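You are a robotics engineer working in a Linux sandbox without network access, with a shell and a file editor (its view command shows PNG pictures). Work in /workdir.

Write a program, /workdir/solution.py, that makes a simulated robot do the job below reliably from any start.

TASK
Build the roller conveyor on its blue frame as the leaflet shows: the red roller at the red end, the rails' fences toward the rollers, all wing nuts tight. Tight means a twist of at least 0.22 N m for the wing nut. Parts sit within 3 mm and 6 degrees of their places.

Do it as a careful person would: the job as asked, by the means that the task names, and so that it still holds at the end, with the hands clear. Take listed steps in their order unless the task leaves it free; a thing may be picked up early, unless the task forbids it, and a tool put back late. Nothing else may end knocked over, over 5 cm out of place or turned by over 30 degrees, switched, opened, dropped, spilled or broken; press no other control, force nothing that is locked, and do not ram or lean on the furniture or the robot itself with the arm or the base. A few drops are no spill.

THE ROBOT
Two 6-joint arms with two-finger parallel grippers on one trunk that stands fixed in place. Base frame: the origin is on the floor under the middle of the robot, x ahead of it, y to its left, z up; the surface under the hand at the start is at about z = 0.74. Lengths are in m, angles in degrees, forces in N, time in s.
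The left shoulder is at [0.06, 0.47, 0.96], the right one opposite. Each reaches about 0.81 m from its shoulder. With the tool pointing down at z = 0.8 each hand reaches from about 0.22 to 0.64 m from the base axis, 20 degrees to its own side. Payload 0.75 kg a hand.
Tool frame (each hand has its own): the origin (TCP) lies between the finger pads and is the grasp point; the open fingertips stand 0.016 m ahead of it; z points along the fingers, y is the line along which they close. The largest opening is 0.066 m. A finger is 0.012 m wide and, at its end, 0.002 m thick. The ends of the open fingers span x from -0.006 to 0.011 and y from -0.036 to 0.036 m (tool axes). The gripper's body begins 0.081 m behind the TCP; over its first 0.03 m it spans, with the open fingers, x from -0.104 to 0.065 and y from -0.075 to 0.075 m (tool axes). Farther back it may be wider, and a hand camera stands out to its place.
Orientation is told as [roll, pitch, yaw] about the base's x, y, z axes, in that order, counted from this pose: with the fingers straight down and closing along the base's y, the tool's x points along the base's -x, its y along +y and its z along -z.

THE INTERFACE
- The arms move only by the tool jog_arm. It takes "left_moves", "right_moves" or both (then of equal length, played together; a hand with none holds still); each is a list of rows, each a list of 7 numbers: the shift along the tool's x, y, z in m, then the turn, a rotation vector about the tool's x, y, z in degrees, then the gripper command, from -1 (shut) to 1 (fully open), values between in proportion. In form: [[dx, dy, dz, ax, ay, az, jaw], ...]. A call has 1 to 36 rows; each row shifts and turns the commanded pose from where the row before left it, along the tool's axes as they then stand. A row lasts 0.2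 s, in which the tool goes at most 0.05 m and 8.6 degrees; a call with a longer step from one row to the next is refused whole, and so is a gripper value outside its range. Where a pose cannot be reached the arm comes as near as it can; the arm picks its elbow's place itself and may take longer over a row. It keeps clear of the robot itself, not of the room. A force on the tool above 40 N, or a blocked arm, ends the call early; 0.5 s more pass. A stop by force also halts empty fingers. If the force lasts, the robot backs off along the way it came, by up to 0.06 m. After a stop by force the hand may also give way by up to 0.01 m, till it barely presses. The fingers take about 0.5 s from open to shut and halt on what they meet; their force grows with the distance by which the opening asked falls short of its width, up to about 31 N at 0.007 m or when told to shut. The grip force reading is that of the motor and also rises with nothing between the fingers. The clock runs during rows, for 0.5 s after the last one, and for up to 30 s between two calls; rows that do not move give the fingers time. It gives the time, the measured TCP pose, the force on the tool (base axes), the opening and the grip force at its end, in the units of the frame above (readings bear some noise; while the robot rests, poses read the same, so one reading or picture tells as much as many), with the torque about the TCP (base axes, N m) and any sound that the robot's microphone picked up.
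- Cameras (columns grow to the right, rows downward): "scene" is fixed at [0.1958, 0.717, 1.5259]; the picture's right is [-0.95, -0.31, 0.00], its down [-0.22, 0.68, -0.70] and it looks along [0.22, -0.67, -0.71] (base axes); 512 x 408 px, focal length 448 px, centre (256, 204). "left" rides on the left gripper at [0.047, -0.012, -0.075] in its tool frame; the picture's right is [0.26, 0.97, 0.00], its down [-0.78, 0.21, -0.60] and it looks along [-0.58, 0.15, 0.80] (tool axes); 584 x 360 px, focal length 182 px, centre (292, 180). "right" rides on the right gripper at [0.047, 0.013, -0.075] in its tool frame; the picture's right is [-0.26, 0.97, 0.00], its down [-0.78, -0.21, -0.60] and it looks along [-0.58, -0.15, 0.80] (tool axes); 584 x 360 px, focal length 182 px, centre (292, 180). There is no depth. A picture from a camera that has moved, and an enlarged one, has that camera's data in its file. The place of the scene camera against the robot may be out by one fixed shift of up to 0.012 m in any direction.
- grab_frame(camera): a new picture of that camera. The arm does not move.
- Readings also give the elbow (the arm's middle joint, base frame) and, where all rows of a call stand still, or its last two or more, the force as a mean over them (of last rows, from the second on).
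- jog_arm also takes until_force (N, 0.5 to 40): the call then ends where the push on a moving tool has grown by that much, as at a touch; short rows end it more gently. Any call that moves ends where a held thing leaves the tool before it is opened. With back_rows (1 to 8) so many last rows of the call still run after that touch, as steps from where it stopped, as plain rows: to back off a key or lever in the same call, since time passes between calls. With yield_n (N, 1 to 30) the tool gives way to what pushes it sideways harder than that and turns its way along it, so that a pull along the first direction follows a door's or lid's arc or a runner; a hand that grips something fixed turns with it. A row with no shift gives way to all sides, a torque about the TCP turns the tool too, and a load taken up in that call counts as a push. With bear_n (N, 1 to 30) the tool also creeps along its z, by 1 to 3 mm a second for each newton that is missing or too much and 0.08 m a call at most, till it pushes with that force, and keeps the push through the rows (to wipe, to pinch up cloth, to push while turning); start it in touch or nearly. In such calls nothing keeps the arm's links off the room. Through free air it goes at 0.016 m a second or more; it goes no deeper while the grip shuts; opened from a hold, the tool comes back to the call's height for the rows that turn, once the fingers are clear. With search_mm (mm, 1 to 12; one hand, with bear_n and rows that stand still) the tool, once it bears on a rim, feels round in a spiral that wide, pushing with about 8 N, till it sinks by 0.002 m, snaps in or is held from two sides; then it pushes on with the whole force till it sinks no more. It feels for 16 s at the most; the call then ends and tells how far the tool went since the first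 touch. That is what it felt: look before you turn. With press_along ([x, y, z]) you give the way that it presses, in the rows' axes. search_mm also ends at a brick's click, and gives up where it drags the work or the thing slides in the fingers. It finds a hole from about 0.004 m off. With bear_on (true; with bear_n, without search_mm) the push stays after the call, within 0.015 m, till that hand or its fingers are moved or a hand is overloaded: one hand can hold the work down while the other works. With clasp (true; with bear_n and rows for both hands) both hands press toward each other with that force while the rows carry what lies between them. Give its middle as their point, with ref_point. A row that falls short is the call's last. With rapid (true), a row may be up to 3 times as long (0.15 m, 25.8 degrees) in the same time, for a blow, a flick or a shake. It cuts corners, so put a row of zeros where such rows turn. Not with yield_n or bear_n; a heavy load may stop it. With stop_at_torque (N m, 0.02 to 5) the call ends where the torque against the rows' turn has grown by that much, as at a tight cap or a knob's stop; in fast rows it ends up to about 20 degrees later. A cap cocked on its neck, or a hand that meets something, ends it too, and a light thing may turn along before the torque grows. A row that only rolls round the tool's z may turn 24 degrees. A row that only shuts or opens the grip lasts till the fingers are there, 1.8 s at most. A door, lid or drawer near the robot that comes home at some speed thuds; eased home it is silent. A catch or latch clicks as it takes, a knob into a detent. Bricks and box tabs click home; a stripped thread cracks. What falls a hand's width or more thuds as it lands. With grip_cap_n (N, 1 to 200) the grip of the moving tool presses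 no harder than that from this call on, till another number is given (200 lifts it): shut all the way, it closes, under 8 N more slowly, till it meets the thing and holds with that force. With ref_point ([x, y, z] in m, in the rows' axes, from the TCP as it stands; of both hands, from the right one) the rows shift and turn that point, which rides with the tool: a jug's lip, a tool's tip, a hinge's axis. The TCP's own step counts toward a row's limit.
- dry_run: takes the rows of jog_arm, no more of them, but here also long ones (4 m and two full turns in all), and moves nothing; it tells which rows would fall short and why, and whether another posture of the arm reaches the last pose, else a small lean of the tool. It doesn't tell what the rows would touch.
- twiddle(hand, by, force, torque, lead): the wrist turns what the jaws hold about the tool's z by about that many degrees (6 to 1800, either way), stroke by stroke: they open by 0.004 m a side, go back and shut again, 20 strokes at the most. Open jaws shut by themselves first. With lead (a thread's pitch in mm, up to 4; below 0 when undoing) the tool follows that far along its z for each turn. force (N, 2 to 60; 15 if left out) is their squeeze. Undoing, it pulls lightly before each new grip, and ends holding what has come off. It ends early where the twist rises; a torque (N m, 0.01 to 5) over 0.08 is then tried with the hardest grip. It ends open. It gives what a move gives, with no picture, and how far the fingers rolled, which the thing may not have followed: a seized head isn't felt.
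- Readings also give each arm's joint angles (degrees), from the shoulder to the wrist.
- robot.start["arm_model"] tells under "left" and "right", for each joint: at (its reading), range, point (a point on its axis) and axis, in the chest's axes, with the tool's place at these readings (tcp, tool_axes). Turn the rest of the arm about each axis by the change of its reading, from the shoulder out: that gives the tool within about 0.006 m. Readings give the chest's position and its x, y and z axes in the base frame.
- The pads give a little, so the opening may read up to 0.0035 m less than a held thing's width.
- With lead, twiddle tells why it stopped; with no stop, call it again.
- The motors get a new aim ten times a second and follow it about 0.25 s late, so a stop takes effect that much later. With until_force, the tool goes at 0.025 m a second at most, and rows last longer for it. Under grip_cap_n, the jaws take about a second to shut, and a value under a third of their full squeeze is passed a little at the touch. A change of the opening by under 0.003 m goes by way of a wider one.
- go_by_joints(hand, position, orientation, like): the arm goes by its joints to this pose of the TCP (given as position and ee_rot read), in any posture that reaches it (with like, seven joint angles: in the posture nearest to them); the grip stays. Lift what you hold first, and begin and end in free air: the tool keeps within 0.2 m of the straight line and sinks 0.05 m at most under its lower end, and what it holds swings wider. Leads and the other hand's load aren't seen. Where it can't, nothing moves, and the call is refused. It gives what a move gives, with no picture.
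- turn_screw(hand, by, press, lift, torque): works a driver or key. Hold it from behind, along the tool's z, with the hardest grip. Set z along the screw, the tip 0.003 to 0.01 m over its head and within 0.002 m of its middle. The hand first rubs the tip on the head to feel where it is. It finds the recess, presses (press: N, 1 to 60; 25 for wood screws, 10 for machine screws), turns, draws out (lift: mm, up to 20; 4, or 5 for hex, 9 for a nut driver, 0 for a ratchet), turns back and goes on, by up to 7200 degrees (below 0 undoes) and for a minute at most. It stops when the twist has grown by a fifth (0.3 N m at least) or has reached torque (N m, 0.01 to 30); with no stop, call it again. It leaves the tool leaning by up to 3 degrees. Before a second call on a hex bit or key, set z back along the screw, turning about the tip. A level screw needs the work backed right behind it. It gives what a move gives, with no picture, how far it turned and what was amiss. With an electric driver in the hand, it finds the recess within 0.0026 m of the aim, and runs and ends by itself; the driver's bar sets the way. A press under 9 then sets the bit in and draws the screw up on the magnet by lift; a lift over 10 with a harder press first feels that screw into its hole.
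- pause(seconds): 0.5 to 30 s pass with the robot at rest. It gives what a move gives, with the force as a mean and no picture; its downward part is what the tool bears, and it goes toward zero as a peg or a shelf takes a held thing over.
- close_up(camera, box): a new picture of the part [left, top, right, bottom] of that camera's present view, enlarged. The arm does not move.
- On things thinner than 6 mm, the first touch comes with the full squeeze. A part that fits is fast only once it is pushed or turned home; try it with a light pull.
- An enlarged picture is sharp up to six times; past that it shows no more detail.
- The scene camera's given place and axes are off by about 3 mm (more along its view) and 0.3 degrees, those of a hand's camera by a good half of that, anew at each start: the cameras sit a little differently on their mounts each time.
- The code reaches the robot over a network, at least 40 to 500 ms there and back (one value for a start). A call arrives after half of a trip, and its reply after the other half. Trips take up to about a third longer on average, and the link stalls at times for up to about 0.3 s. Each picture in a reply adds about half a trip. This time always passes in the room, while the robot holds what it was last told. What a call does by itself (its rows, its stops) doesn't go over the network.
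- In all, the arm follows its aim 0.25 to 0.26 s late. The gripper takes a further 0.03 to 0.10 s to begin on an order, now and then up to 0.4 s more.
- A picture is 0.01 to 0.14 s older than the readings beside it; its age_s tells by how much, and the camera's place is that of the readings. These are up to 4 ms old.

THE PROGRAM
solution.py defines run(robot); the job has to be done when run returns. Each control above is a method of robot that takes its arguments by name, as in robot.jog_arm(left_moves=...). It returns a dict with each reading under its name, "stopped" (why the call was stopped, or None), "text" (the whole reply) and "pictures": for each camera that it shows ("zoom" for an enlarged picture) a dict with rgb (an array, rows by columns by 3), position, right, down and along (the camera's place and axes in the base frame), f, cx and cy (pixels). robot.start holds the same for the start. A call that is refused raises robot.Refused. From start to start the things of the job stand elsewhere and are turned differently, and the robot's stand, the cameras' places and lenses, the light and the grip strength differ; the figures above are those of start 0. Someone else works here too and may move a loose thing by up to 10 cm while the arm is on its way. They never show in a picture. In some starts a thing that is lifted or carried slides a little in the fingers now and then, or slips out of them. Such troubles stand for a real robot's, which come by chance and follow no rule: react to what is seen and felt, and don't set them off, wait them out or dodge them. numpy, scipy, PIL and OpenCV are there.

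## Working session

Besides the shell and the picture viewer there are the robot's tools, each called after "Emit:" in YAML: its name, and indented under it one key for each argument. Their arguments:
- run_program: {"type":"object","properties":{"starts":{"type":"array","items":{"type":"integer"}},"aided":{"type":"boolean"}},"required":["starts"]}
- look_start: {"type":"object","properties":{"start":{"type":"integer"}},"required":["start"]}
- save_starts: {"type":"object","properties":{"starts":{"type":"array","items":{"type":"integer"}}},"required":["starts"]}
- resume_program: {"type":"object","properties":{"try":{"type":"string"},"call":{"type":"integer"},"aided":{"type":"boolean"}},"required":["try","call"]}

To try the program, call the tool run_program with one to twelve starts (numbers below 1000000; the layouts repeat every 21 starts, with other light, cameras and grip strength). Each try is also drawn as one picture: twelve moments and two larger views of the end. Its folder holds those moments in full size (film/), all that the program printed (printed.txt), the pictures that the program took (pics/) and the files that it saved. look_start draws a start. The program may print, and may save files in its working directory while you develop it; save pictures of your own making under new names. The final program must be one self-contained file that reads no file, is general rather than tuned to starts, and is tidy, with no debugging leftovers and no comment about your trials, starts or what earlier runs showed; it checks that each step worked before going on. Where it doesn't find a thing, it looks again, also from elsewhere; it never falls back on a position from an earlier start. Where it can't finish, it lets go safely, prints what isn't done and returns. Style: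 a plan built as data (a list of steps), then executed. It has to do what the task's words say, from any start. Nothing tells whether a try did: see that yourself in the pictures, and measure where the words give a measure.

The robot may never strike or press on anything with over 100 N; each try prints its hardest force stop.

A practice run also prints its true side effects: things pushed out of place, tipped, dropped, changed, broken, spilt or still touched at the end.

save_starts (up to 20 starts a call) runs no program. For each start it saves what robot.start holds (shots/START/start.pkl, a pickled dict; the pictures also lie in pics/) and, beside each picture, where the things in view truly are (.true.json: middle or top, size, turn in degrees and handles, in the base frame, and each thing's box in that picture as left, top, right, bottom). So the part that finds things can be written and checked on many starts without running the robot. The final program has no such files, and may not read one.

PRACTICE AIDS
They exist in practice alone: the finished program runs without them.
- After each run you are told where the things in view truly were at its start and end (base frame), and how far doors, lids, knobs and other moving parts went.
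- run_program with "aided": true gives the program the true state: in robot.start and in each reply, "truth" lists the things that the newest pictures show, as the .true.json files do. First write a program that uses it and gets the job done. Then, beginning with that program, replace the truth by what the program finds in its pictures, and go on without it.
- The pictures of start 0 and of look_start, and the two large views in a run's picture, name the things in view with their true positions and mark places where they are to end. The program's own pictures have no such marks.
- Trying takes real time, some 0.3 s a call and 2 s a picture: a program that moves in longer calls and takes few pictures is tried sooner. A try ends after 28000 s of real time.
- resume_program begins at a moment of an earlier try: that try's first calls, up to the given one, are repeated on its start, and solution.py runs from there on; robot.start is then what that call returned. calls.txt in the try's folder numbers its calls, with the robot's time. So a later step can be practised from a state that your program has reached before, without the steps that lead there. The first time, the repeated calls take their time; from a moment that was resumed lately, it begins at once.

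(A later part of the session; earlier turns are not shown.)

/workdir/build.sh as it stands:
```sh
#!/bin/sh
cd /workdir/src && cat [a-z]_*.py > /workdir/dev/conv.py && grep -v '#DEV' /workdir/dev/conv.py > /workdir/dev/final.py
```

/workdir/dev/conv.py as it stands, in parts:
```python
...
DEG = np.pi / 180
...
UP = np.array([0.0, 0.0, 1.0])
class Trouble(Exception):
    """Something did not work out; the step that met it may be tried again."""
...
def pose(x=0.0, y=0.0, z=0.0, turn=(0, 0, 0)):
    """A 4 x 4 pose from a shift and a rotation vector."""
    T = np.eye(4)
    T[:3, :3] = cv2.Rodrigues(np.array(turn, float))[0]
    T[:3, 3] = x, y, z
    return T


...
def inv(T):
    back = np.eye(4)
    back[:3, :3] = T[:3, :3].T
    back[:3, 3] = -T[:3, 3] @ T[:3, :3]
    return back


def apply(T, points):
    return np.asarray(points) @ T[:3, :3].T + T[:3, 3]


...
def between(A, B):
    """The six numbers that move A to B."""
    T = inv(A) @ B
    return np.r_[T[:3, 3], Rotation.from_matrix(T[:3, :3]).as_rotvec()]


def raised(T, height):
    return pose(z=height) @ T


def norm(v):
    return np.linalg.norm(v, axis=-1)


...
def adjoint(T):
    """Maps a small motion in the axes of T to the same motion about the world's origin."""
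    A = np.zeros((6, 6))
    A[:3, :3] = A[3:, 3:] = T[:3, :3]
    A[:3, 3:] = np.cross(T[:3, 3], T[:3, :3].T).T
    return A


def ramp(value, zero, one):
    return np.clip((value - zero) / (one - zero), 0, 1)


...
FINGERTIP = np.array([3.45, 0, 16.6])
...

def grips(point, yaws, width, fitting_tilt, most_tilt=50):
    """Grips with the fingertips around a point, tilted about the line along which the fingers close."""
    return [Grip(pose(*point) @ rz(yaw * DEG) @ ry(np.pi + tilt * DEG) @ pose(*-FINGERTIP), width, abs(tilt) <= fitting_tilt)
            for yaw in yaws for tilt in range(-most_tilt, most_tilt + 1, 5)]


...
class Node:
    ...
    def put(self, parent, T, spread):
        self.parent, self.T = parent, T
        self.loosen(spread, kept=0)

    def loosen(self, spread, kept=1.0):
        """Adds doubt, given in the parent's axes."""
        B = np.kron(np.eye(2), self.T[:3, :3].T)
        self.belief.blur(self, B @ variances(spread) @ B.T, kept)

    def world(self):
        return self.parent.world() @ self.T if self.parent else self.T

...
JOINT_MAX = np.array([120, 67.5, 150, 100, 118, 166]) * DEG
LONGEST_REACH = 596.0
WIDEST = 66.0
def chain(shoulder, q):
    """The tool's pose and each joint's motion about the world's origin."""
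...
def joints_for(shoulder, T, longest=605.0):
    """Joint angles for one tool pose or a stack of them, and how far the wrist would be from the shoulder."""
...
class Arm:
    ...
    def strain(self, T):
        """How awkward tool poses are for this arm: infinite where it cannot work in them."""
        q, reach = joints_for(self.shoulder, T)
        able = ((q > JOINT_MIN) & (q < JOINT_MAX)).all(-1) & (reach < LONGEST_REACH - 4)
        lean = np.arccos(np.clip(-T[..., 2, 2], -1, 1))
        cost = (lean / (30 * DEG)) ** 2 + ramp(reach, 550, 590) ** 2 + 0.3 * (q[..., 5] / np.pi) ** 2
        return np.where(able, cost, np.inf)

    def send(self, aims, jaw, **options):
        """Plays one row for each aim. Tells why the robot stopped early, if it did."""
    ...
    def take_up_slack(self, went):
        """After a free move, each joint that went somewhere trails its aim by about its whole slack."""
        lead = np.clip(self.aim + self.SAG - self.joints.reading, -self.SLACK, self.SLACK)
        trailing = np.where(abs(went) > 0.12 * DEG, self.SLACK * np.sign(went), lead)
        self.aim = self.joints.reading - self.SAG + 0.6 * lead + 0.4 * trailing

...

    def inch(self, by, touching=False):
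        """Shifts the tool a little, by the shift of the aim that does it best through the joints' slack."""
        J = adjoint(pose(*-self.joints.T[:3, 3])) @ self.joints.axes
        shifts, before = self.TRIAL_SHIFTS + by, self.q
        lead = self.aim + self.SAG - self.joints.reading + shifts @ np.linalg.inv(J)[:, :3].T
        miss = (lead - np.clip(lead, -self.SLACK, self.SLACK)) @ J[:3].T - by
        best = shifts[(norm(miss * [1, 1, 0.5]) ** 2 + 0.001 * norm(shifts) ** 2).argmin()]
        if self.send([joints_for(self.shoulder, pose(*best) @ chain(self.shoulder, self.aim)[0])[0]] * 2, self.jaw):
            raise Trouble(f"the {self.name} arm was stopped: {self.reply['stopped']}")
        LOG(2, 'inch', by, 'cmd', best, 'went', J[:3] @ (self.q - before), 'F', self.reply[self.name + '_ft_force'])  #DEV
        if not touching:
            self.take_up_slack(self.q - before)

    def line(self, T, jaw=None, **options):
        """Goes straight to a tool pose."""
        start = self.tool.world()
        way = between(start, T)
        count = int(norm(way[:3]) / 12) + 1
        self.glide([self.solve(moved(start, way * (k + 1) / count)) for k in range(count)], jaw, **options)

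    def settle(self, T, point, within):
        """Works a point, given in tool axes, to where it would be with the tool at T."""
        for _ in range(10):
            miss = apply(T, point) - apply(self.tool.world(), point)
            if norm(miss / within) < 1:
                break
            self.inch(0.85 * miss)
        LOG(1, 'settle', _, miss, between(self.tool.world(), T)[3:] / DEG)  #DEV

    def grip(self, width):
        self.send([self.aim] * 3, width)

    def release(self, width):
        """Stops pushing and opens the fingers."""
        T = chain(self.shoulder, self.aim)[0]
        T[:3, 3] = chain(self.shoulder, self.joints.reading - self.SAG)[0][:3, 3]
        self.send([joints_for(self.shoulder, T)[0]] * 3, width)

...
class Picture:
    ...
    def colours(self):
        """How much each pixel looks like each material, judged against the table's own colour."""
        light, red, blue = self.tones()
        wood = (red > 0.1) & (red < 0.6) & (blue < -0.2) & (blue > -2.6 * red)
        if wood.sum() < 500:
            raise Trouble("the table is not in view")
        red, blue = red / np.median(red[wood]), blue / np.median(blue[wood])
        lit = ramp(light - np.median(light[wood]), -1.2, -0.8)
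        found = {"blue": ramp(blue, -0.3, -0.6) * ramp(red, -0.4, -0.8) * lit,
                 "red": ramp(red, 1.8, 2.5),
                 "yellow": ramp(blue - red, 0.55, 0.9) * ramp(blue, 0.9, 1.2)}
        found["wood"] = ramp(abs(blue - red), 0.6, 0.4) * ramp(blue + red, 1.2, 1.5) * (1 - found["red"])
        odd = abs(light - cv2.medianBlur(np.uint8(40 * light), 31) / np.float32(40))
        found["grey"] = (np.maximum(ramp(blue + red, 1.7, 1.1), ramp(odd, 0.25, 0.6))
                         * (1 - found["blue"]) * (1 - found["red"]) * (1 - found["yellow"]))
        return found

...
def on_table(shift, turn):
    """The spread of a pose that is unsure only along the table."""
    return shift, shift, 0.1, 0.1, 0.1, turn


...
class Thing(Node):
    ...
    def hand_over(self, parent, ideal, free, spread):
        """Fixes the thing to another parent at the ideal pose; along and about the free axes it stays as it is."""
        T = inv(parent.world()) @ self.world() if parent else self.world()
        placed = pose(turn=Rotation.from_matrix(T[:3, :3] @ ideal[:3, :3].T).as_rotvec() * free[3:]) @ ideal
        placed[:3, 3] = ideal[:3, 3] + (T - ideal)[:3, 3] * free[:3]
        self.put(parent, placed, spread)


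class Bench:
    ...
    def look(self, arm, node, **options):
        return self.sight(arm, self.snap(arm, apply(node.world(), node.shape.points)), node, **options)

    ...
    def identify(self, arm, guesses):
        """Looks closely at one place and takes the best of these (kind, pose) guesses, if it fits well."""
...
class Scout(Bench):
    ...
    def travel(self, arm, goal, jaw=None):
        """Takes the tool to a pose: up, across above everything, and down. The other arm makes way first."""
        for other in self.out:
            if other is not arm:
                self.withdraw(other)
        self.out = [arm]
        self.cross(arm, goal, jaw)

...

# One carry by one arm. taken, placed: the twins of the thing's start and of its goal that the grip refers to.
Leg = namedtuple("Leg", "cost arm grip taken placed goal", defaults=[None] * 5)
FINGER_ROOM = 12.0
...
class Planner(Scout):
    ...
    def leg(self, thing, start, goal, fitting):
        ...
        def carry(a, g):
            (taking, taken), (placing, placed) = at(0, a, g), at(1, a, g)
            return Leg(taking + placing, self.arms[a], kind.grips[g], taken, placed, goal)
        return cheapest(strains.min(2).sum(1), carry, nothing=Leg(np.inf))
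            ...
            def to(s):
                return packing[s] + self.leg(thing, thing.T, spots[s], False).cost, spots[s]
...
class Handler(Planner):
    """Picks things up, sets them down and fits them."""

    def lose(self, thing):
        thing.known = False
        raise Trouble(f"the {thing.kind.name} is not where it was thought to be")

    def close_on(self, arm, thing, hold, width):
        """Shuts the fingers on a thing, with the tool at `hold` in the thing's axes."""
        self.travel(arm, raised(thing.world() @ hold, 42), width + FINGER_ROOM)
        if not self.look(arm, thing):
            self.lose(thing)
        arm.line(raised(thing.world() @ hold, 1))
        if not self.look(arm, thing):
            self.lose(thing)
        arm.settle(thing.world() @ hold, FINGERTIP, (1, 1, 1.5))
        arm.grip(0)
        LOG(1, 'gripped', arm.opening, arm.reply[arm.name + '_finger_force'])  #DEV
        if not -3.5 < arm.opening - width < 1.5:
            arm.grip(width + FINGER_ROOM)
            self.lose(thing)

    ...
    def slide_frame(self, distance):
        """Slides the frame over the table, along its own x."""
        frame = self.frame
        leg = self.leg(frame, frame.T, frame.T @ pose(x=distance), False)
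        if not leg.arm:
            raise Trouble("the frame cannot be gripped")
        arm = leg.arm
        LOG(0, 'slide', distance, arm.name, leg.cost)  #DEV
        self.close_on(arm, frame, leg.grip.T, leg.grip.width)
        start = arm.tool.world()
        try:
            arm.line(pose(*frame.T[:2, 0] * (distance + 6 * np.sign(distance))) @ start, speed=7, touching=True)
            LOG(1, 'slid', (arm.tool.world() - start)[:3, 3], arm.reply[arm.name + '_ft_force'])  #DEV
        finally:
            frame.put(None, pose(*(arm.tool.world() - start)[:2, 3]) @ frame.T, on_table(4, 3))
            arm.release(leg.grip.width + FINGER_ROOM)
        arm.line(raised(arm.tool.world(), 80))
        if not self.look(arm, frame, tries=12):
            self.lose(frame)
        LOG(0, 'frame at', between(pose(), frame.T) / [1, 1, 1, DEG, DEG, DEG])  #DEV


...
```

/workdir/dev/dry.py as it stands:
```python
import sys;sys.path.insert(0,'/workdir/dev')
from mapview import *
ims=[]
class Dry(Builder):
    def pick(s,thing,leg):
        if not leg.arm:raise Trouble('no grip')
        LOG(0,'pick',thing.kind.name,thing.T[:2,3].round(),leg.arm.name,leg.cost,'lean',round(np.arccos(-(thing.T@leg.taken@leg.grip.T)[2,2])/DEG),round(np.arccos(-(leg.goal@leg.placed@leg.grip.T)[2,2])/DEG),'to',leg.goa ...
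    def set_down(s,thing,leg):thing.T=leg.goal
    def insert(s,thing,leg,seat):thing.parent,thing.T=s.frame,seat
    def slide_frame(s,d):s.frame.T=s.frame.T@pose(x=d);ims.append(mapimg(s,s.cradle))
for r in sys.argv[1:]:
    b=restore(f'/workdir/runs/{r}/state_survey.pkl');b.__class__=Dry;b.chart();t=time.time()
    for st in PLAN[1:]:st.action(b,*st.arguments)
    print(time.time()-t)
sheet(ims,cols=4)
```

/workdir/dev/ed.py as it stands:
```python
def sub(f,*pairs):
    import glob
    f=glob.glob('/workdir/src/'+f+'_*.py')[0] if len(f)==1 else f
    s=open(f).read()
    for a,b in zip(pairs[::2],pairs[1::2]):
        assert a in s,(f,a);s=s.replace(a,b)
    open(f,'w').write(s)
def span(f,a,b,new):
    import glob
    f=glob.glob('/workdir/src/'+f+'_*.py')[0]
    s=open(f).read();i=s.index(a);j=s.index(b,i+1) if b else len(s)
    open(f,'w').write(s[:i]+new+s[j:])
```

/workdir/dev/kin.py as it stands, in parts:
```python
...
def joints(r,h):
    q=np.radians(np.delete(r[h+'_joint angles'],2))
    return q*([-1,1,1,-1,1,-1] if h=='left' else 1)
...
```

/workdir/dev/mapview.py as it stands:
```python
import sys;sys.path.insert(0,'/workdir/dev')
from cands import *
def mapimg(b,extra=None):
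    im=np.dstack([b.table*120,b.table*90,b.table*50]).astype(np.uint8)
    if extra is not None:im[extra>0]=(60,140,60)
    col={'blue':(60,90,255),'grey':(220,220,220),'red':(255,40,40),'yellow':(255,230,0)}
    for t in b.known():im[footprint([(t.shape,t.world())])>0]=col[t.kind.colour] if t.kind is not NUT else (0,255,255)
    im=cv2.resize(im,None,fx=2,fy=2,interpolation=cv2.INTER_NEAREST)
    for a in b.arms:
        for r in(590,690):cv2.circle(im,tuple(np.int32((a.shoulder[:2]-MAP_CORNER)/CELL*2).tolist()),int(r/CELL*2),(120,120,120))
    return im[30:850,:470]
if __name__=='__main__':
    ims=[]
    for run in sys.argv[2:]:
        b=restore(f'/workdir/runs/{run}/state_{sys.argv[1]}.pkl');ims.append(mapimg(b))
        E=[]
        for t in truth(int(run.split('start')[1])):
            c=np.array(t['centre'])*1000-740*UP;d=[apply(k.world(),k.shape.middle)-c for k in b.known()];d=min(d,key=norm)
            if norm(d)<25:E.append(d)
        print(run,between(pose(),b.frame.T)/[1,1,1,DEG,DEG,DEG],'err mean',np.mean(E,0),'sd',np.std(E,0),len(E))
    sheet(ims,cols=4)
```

View /tmp/m.png

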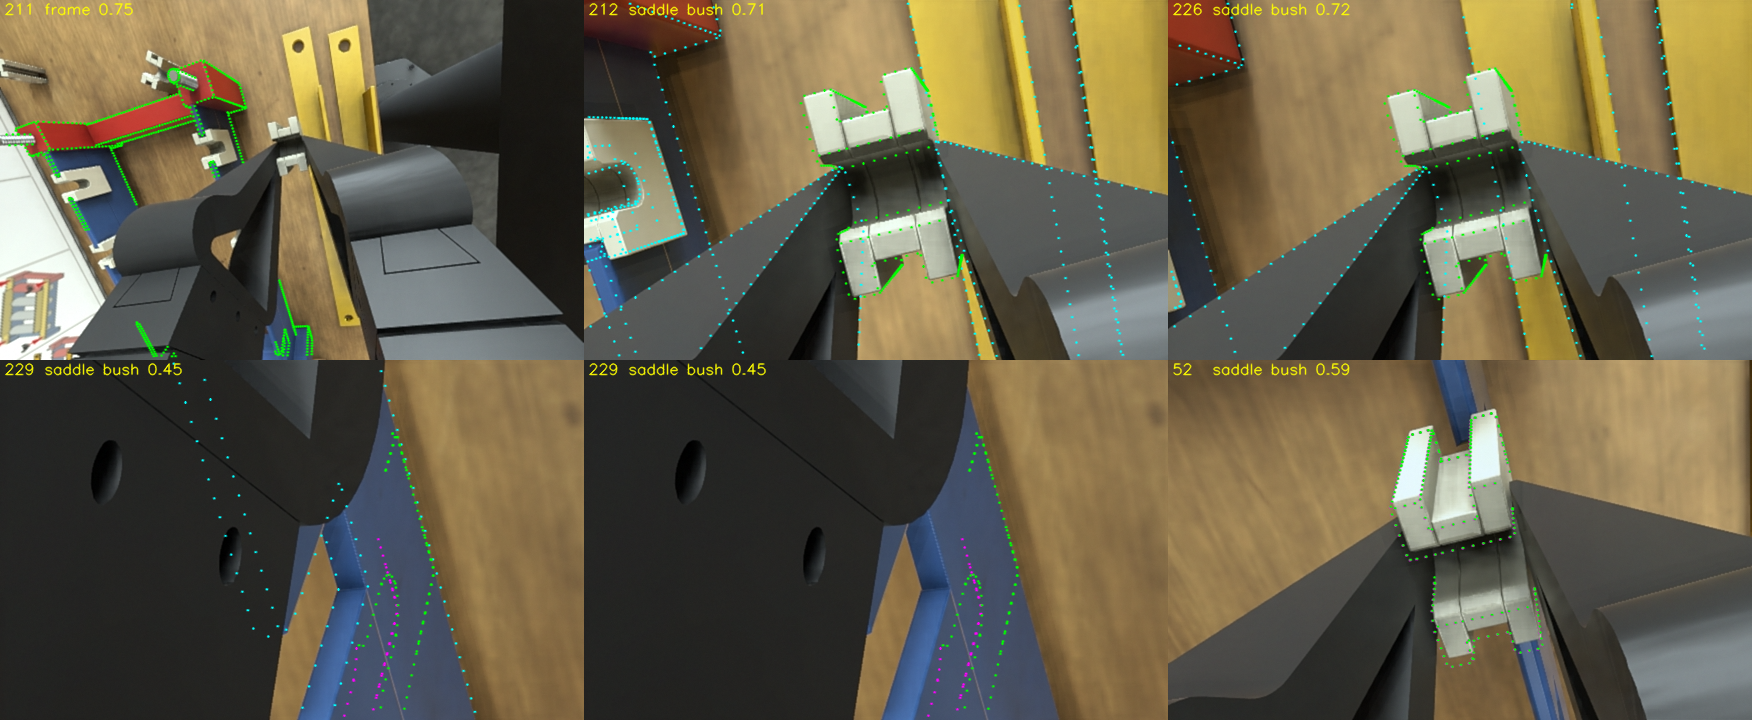

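```bash
cd /workdir && export OMP_NUM_THREADS=1 OPENBLAS_NUM_THREADS=1; python - <<'EOF'
import sys;sys.path.insert(0,'dev')
from ed import *
sub('h','''# One carry by one arm. taken, placed: the twins of the thing's start and of its goal that the grip refers to.
Leg = namedtuple("Leg", "cost arm grip taken placed goal", defaults=[None] * 5)''','''# One carry by one arm. hold: the tool's pose in the thing's axes; the thing ends at the goal, turned by the twin.
Leg = namedtuple("Leg", "cost arm hold width goal twin", defaults=[None] * 5)''',
"return Leg(taking + placing, self.arms[a], kind.grips[g], taken, placed, goal)",
"""if taken is None or placed is None:
                return Leg(np.inf)
            return Leg(taking + placing, self.arms[a], taken @ kind.grips[g].T, kind.grips[g].width, goal, placed @ inv(taken))""")
sub('d',"LONGEST_REACH = 596.0","LONGEST_REACH = 600.0","LONGEST_REACH - 4","LONGEST_REACH - 8")
span('d',"    def inch(","    def line",'''    def shift_aim(self, by):
        if self.send([joints_for(self.shoulder, pose(*by) @ chain(self.shoulder, self.aim)[0])[0]] * 2, self.jaw):
            raise Trouble(f"the {self.name} arm was stopped: {self.reply['stopped']}")

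    def inch(self, by, touching=False):
        """Shifts the tool a little, by the shift of the aim that does it best through the joints' slack.

        Against something fixed it presses instead, the harder the longer the shift is.
        """
        J = adjoint(pose(*-self.joints.T[:3, 3])) @ self.joints.axes
        shifts, before = self.TRIAL_SHIFTS + by, self.q
        lead = self.aim + self.SAG - self.joints.reading + shifts @ np.linalg.inv(J)[:, :3].T
        miss = (lead - np.clip(lead, -self.SLACK, self.SLACK)) @ J[:3].T - by
        best = shifts[(norm(miss * [1, 1, 0.5]) ** 2 + 0.001 * norm(shifts) ** 2).argmin()]
        self.shift_aim(best)
        LOG(2, 'inch', by, 'cmd', best, 'went', J[:3] @ (self.q - before), 'F', self.reply[self.name + '_ft_force'])  #DEV
        if not touching:
            self.take_up_slack(self.q - before)

''')
span('d',"    def settle(","    def grip",'''    def settle(self, T, point, within):
        """Works a point, given in tool axes, to where it would be with the tool at T."""
        for attempt in range(12):
            miss = apply(T, point) - apply(self.tool.world(), point)
            if norm(miss / within) < max(1, attempt / 5):
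                LOG(1, 'settle', attempt, miss, between(self.tool.world(), T)[3:] / DEG)  #DEV
                return
            if norm(miss) > 30:
                break
            self.inch(0.85 * miss)
        raise Trouble(f"the {self.name} hand does not get to its place")

''')
sub('e','''        if wood.sum() < 500:
            raise Trouble("the table is not in view")
        red, blue = red / np.median(red[wood]), blue / np.median(blue[wood])
        lit = ramp(light - np.median(light[wood]), -1.2, -0.8)
''','''        if wood.sum() < 500:
            return dict.fromkeys(("blue", "red", "yellow", "wood", "grey"), 0 * light)
        red, blue = red / np.median(red[wood]), blue / np.median(blue[wood])
        lit = ramp(light - np.median(light[wood]), -1.2, -0.8)
''')
sub('dev/dry.py',"(thing.T@leg.taken@leg.grip.T)","(thing.T@leg.hold)","leg.goal@leg.placed@leg.grip.T","leg.goal@leg.twin@leg.hold")
EOF
cat > src/i_hands.py <<'EOF'


# ---------------------------------------------------------------- handling

SLIDE_IN_HAND = np.array([0.4, 0.15, 0.4, 0.6, 1.2, 0.6])


class Handler(Planner):
    """Picks things up, sets them down and fits them."""

    def lose(self, thing):
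        thing.known = False
        raise Trouble(f"the {thing.kind.name} is not where it was thought to be")

    def close_on(self, thing, leg):
        """Shuts the fingers on a thing."""
        arm = leg.arm
        if not arm:
            raise Trouble(f"the {thing.kind.name} cannot be gripped")
        self.travel(arm, raised(thing.world() @ leg.hold, 42), leg.width + FINGER_ROOM)
        if not self.look(arm, thing):
            self.lose(thing)
        arm.settle(raised(thing.world() @ leg.hold, 42), FINGERTIP, (2.5, 2.5, 15))
        arm.line(raised(thing.world() @ leg.hold, 1))
        if not self.look(arm, thing):
            self.lose(thing)
        arm.settle(thing.world() @ leg.hold, FINGERTIP, (1, 1, 1.5))
        arm.grip(0)
        LOG(1, 'gripped', arm.opening, arm.reply[arm.name + '_finger_force'])  #DEV
        if not -3.5 < arm.opening - leg.width < 1.5 or arm.opening < 1.2:
            arm.release(leg.width + FINGER_ROOM)
            self.lose(thing)

    def check_hold(self, arm, thing):
        """Sees how the thing lies in the fingers now."""
        for slide in (1, 8):
            thing.loosen(slide * SLIDE_IN_HAND)
            if self.look(arm, thing, tries=4 + slide, share=0.03):
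                return
        raise Trouble(f"the {thing.kind.name} is not seen in the fingers")

    def pick(self, thing, leg):
        LOG(0, 'pick', thing.kind.name, thing.world()[:3, 3].round(), leg.arm and (leg.arm.name + ' cost %.2f lean %.0f w %.0f to %s' % (leg.cost, np.arccos(-(thing.world() @ leg.hold)[2, 2]) / DEG, leg.width, leg.goal[:3, 3].round())))  #DEV
        self.close_on(thing, leg)
        thing.hand_over(leg.arm.tool, inv(leg.hold), (1, 0, 1, 0, 1, 0), (0.6, 0.4, 1, 2, 3, 1.5))
        leg.arm.line(raised(leg.arm.tool.world(), 30))
        self.check_hold(leg.arm, thing)

    def let_go(self, arm, thing, parent, ideal, free, spread):
        thing.hand_over(parent, ideal, free, spread)
        arm.release(arm.opening + FINGER_ROOM)
        arm.line(raised(arm.tool.world(), 42))
        if not self.look(arm, thing):
            self.lose(thing)

    def set_down(self, thing, leg):
        arm, goal = leg.arm, leg.goal @ leg.twin
        self.travel(arm, raised(goal @ inv(thing.T), 35))
        self.check_hold(arm, thing)
        arm.line(raised(goal @ inv(thing.T), 3))
        arm.inch(UP * (goal[2, 3] - thing.world()[2, 3] - 2.5), touching=True)
        self.let_go(arm, thing, None, goal, (1, 1, 0, 0, 0, 1), on_table(1.5, 2))

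    def insert(self, thing, leg, seat):
        arm, seat, entry = leg.arm, seat @ leg.twin, thing.kind.entry

        def goal(height):
            return raised(self.frame.world() @ seat, height) @ inv(thing.T)

        def miss():
            return (self.frame.world() @ seat - thing.world())[:3, 3]

        self.travel(arm, goal(entry + 14))
        for attempt in range(5):
            self.frame.loosen(on_table(0.5, 0.2))
            for height, within in ((9, (1.5, 1.5, 4)), (4.5, (0.5, 0.5, 3))):
                self.look(arm, self.frame, share=0.03)
                self.check_hold(arm, thing)
                if norm(between(arm.tool.world(), goal(0))[3:]) > 0.7 * DEG:
                    arm.line(goal(entry + height))
                arm.settle(goal(entry + height), thing.T[:3, 3], within)
            for _ in range(8):
                before = miss()
                arm.inch(np.maximum(before - 4 * UP, -8), touching=True)
                LOG(1, 'down', miss(), between(arm.tool.world(), goal(0))[3:] / DEG, arm.reply[arm.name + '_ft_force'])  #DEV
                if miss()[2] - before[2] < 1:
                    break
            self.check_hold(arm, thing)
            if miss()[2] > -2.5:
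                break
            LOG(0, 'BLOCKED', miss())  #DEV
            arm.line(raised(arm.tool.world(), entry + 9 + miss()[2]))
        else:
            raise Trouble(f"the {thing.kind.name} does not go in")
        self.let_go(arm, thing, self.frame, seat, (0, 0, 1, 0, 0, 0), (1, 1, 2, 2, 2, 2))
        LOG(0, 'fitted', thing.kind.name, between(seat, thing.T) / [1, 1, 1, DEG, DEG, DEG])  #DEV

    def slide_frame(self, distance):
        """Slides the frame over the table along its own x, in short pulls that make up for the arm's give."""
        frame = self.frame
        leg = self.leg(frame, frame.T, frame.T @ pose(x=distance), False)
        self.close_on(frame, leg)
        arm, start, way = leg.arm, leg.arm.tool.world(), frame.T[:3, 0] * np.sign(distance)
        LOG(0, 'slide', distance, arm.name, leg.cost)  #DEV

        def gone():
            return apply(arm.tool.world(), FINGERTIP) - apply(start, FINGERTIP)

        try:
            for _ in range(int(abs(distance) / 4) + 12):
                if gone() @ way > abs(distance) - 2:
                    break
                arm.shift_aim(way * min(gone() @ way + 8, abs(distance)) - gone())
                LOG(1, 'slid', gone(), arm.reply[arm.name + '_ft_force'], between(start, arm.tool.world())[3:] / DEG, arm.opening)  #DEV
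        finally:
            frame.put(None, pose(*gone()[:2]) @ frame.T, on_table(4, 3))
            arm.release(leg.width + FINGER_ROOM)
        arm.line(raised(arm.tool.world(), 80))
        if not self.look(arm, frame, tries=12):
            self.lose(frame)
        LOG(0, 'frame at', between(pose(), frame.T) / [1, 1, 1, DEG, DEG, DEG])  #DEV
EOF
./build.sh; cat > lg.sh <<'EOF'
#!/bin/sh
grep -v STATE /workdir/runs/$1/log.txt | grep -E "^0|identify.* 0\.[6-9].*sh|q 0\.[1-5]${2:+|$2}" | grep -v "STEP.* 0$" | sed 's/np.float64//g;s/  */ /g;s/saddle //;s/guide //;s/array//g'| cut -c3-170
EOF
chmod +x lg.sh
```

```text
(no output)
```

Emit:
resume_program:
  try: "012_start0"
  call: 118

```text
start 0: the program ran to its end; ended at 809 s after 465 calls; force stops 0; side effects: none; picture: runs/015_start0/film.png
truly, at the start (base frame, m): saddle bush middle [0.43, -0.294, 0.754], turned 36.0 degrees; saddle bush middle [0.534, -0.198, 0.754], turned 50.0 degrees; saddle bush middle [0.479, -0.209, 0.754], turned 124.0 degrees; saddle bush middle [0.305, -0.125, 0.754], turned -143.0 degrees; saddle bush middle [0.518, -0.123, 0.754], turned -145.0 degrees; saddle bush middle [0.577, -0.262, 0.754], turned 82.0 degrees; saddle bush middle [0.351, -0.254, 0.754], turned 166.0 degrees; saddle bush middle [0.588, -0.139, 0.754], turned -17.0 degrees; steel roller middle [0.365, 0.336, 0.775], turned 6.0 degrees; steel roller middle [0.58, 0.359, 0.775], turned 6.0 degrees; steel roller middle [0.509, 0.351, 0.775], turned 6.0 degrees; brake roller middle [0.437, 0.343, 0.775], turned 6.0 degrees; guide rail middle [0.391, 0.053, 0.755], turned -90.0 degrees; guide rail middle [0.333, 0.07, 0.755], turned -86.0 degrees; wing nut middle [0.417,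 -0.184, 0.75], turned -162.0 degrees; wing nut middle [0.499, -0.278, 0.75], turned 4.0 degrees
truly, at the end (base frame, m): saddle bush middle [0.534, -0.198, 0.754], turned 50.0 degrees; saddle bush middle [0.479, -0.209, 0.754], turned 124.0 degrees; saddle bush middle [0.466, -0.026, 0.786], turned -87.0 degrees; saddle bush middle [0.351, -0.254, 0.754], turned 166.0 degrees; saddle bush middle [0.588, -0.139, 0.754], turned -17.0 degrees; steel roller middle [0.365, 0.336, 0.775], turned 6.0 degrees; steel roller middle [0.58, 0.359, 0.775], turned 6.0 degrees; steel roller middle [0.509, 0.351, 0.775], turned 6.0 degrees; brake roller middle [0.437, 0.343, 0.775], turned 6.0 degrees; guide rail middle [0.3, -0.027, 0.755], turned -95.0 degrees; guide rail middle [0.254, -0.103, 0.755], turned -94.0 degrees; wing nut middle [0.417, -0.184, 0.75], turned -162.0 degrees; wing nut middle [0.46, -0.344, 0.75], turned 32.0 degrees; leaflet middle [0.741, 0.061, 0.873], turned -91.0 degrees; conveyor frame middle [0.39, 0.075, 0.779], turned -87.0 degrees; roller cradle middle [0.473, 0.347, 0.752], turned -84.0 degrees
gave up at 4 fit a saddle bush
```

```bash
cd /workdir && ./lg.sh 015_start0 slid
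```

```text
0 0s draw -80 strain [0.85] [inf] [('rail', ([335.06, 67.96]), ([270., 69.])), ('guide rail', ([391.66, 50.6 ]), ([306., 57.]))]
0 0s pick rail [335. 68. -0.] left cost 0.01 lean 0 w 3 to [270. 69. 0.]
18 144s pick rail [392. 51. -0.] left cost 0.02 lean 0 w 3 to [306. 57. 0.]
26 153s see rail q 0.38 sh 0.21 chi 3 [-0. 0.3 -0.1] [-0.3 0.2 2.5]
28 154s TROUBLE the left arm was stopped: stopped in row 1 (left hand): the held thing left the tool; the commanded pose is now the measured one
28 154s STEP 1 bring the frame within reach 1
28 154s draw -120 strain [0.3] [0.17] [('rail', ([271.28, 67.3 ]), ([ 267., -105.]))]
28 154s pick rail [271. 67. 0.] right cost 0.46 lean 0 w 3 to [ 267. -105. 0.]
60 214s slide -120 left 0.08
61 215s slid [-0.08 0.11 0.04] [13.6, -12.4, 2.3] [-0.66 -0.64 -0.1 ] 4.90
62 216s slid [-2.49 1.28 0.08] [18.4, -16.1, 0.3] [-1.23 -1.08 -0.4 ] 4.80
63 217s slid [-5.97 3.34 0.19] [18.7, -14.9, 0.7] [-1.32 -0.89 -0.7 ] 4.80
64 218s slid [-8.62 4.46 0.21] [20.1, -12.3, 1.1] [-1.51 -0.8 -1. ] 4.90
65 219s slid [-11.81 5.34 0.12] [19.9, -10.4, 0.7] [-1.71 -0.51 -1.49] 4.90
66 220s slid [-13.94 5.39 0.23] [21.4, -8.0, 1.4] [-1.79 -0.32 -2.09] 5.10
67 221s slid [-17.58 5.37 0.13] [18.8, -4.7, 2.7] [-1.88 -0.02 -2.68] 5.10
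68 222s slid [-20.12 4.85 0.23] [18.9, -1.1, 2.9] [-1.96 0.28 -3.27] 5.10
69 223s slid [-23.37 3.71 0.24] [19.4, -1.6, 4.5] [-2.04 0.47 -3.77] 5.10
70 224s slid [-28.62 2.03 0.04] [19.3, 1.2, 4.2] [-2.11 0.57 -4.16] 5.10
71 225s slid [-35.16 -0.17 0.05] [20.1, -3.4, -0.6] [-2.19 0.56 -4.36] 5.10
72 226s slid [-43.21 -2.23 0.17] [20.4, -2.0, 2.2] [-2.17 0.36 -4.47] 5.10
73 227s slid [-52.71 -3.54 0.29] [20.1, -6.6, 0.1] [-2.25 -0.05 -4.38] 5.10
74 228s slid [-67.85 -5.07 0.21] [20.9, -6.0, 2.3] [-1.93 -0.15 -3.99] 5.10
75 228s slid [-79.31 -4.09 0.25] [20.1, -7.5, 1.6] [-2.02 -0.56 -3.51] 5.10
76 229s slid [-89.65 -2.91 0.27] [19.6, -7.7, 1.8] [-1.91 -0.67 -3.12] 5.00
77 230s slid [-98.66 -1.07 0.2 ] [18.5, -8.4, 1.3] [-1.9 -0.87 -3.03] 5.00
78 231s slid [-105.86 -0.07 0.22] [19.9, -9.5, 1.5] [-1.99 -0.88 -2.83] 5.00
79 232s slid [-113.27 1.2 0.24] [18.4, -6.5, 1.5] [-2.07 -0.99 -2.94] 5.10
80 233s slid [-118.45 1.56 0.24] [19.7, -6.6, 2.6] [-1.96 -0.78 -3.13] 5.10
83 237s frame at [391.78 71.41 0.11 0.08 0.05 2.51]
83 237s pick bush [ 428. -296. -0.] right cost 0.84 lean 5 w 14 to [327. -37. 32.]
118 283s fitted bush [ 0.46 -0.07 0.14 0.19 -0.01 -0.08]
118 283s pick bush [ 517. -127. -0.] right cost 0.63 lean 15 w 14 to [466. -31. 31.]
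148 322s fitted bush [ 0.26 -0.43 -0.73 0.23 -0.22 -0.07]
148 322s pick bush [ 306. -127. -0.] right cost 0.09 lean 5 w 14 to [323. 33. 32.]
151 332s TROUBLE the bush is not where it was thought to be
151 332s STEP 4 fit a bush 1
180 384s see frame q 0.52 sh 0.04 chi 0 [ 0.5 -0.2 -0.1] [-0. -0. -0.]
308 568s TROUBLE a bush is not found
308 568s STEP 4 fit a bush 2
337 625s see frame q 0.50 sh 0.05 chi 0 [ 0. -0.2 -0.5] [-0. 0. -0.]
442 788s see frame q 0.21 sh 0.03 chi 0 [-0.3 0.2 -0.4] [ 0. 0. -0.]
465 808s TROUBLE a bush is not found
```

```bash
cd /workdir && ls && wc -l src/*.py dev/*.py
```

```text
build.sh
dev
lg.sh
mont.py
pics
runs
shots
solution.py
src
start0
stats.py
   225 src/a_geometry.py
    44 src/b_parts.py
    75 src/c_belief.py
   189 src/d_arm.py
   166 src/e_vision.py
   175 src/f_bench.py
   100 src/g_moves.py
   122 src/h_plan.py
   121 src/i_hands.py
    90 src/j_job.py
    42 dev/basic.py
    25 dev/cands.py
  1307 dev/conv.py
    15 dev/dry.py
    12 dev/ed.py
  1291 dev/final.py
    32 dev/findframe0.py
    30 dev/fitplay.py
   209 dev/geo.py
    52 dev/harness.py
    28 dev/id1.py
    11 dev/id2.py
    29 dev/id3.py
    19 dev/id4.py
    19 dev/joints.py
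    33 dev/kin.py
    20 dev/m_fingers.py
    20 dev/m_frame.py
    25 dev/m_frame2.py
    44 dev/m_rest.py
    21 dev/mapview.py
    47 dev/models0.py
    13 dev/plot.py
    33 dev/probe_survey.py
    37 dev/rec.py
    36 dev/refine.py
    24 dev/show.py
    27 dev/steps.py
    12 dev/util.py
  4820 total
```

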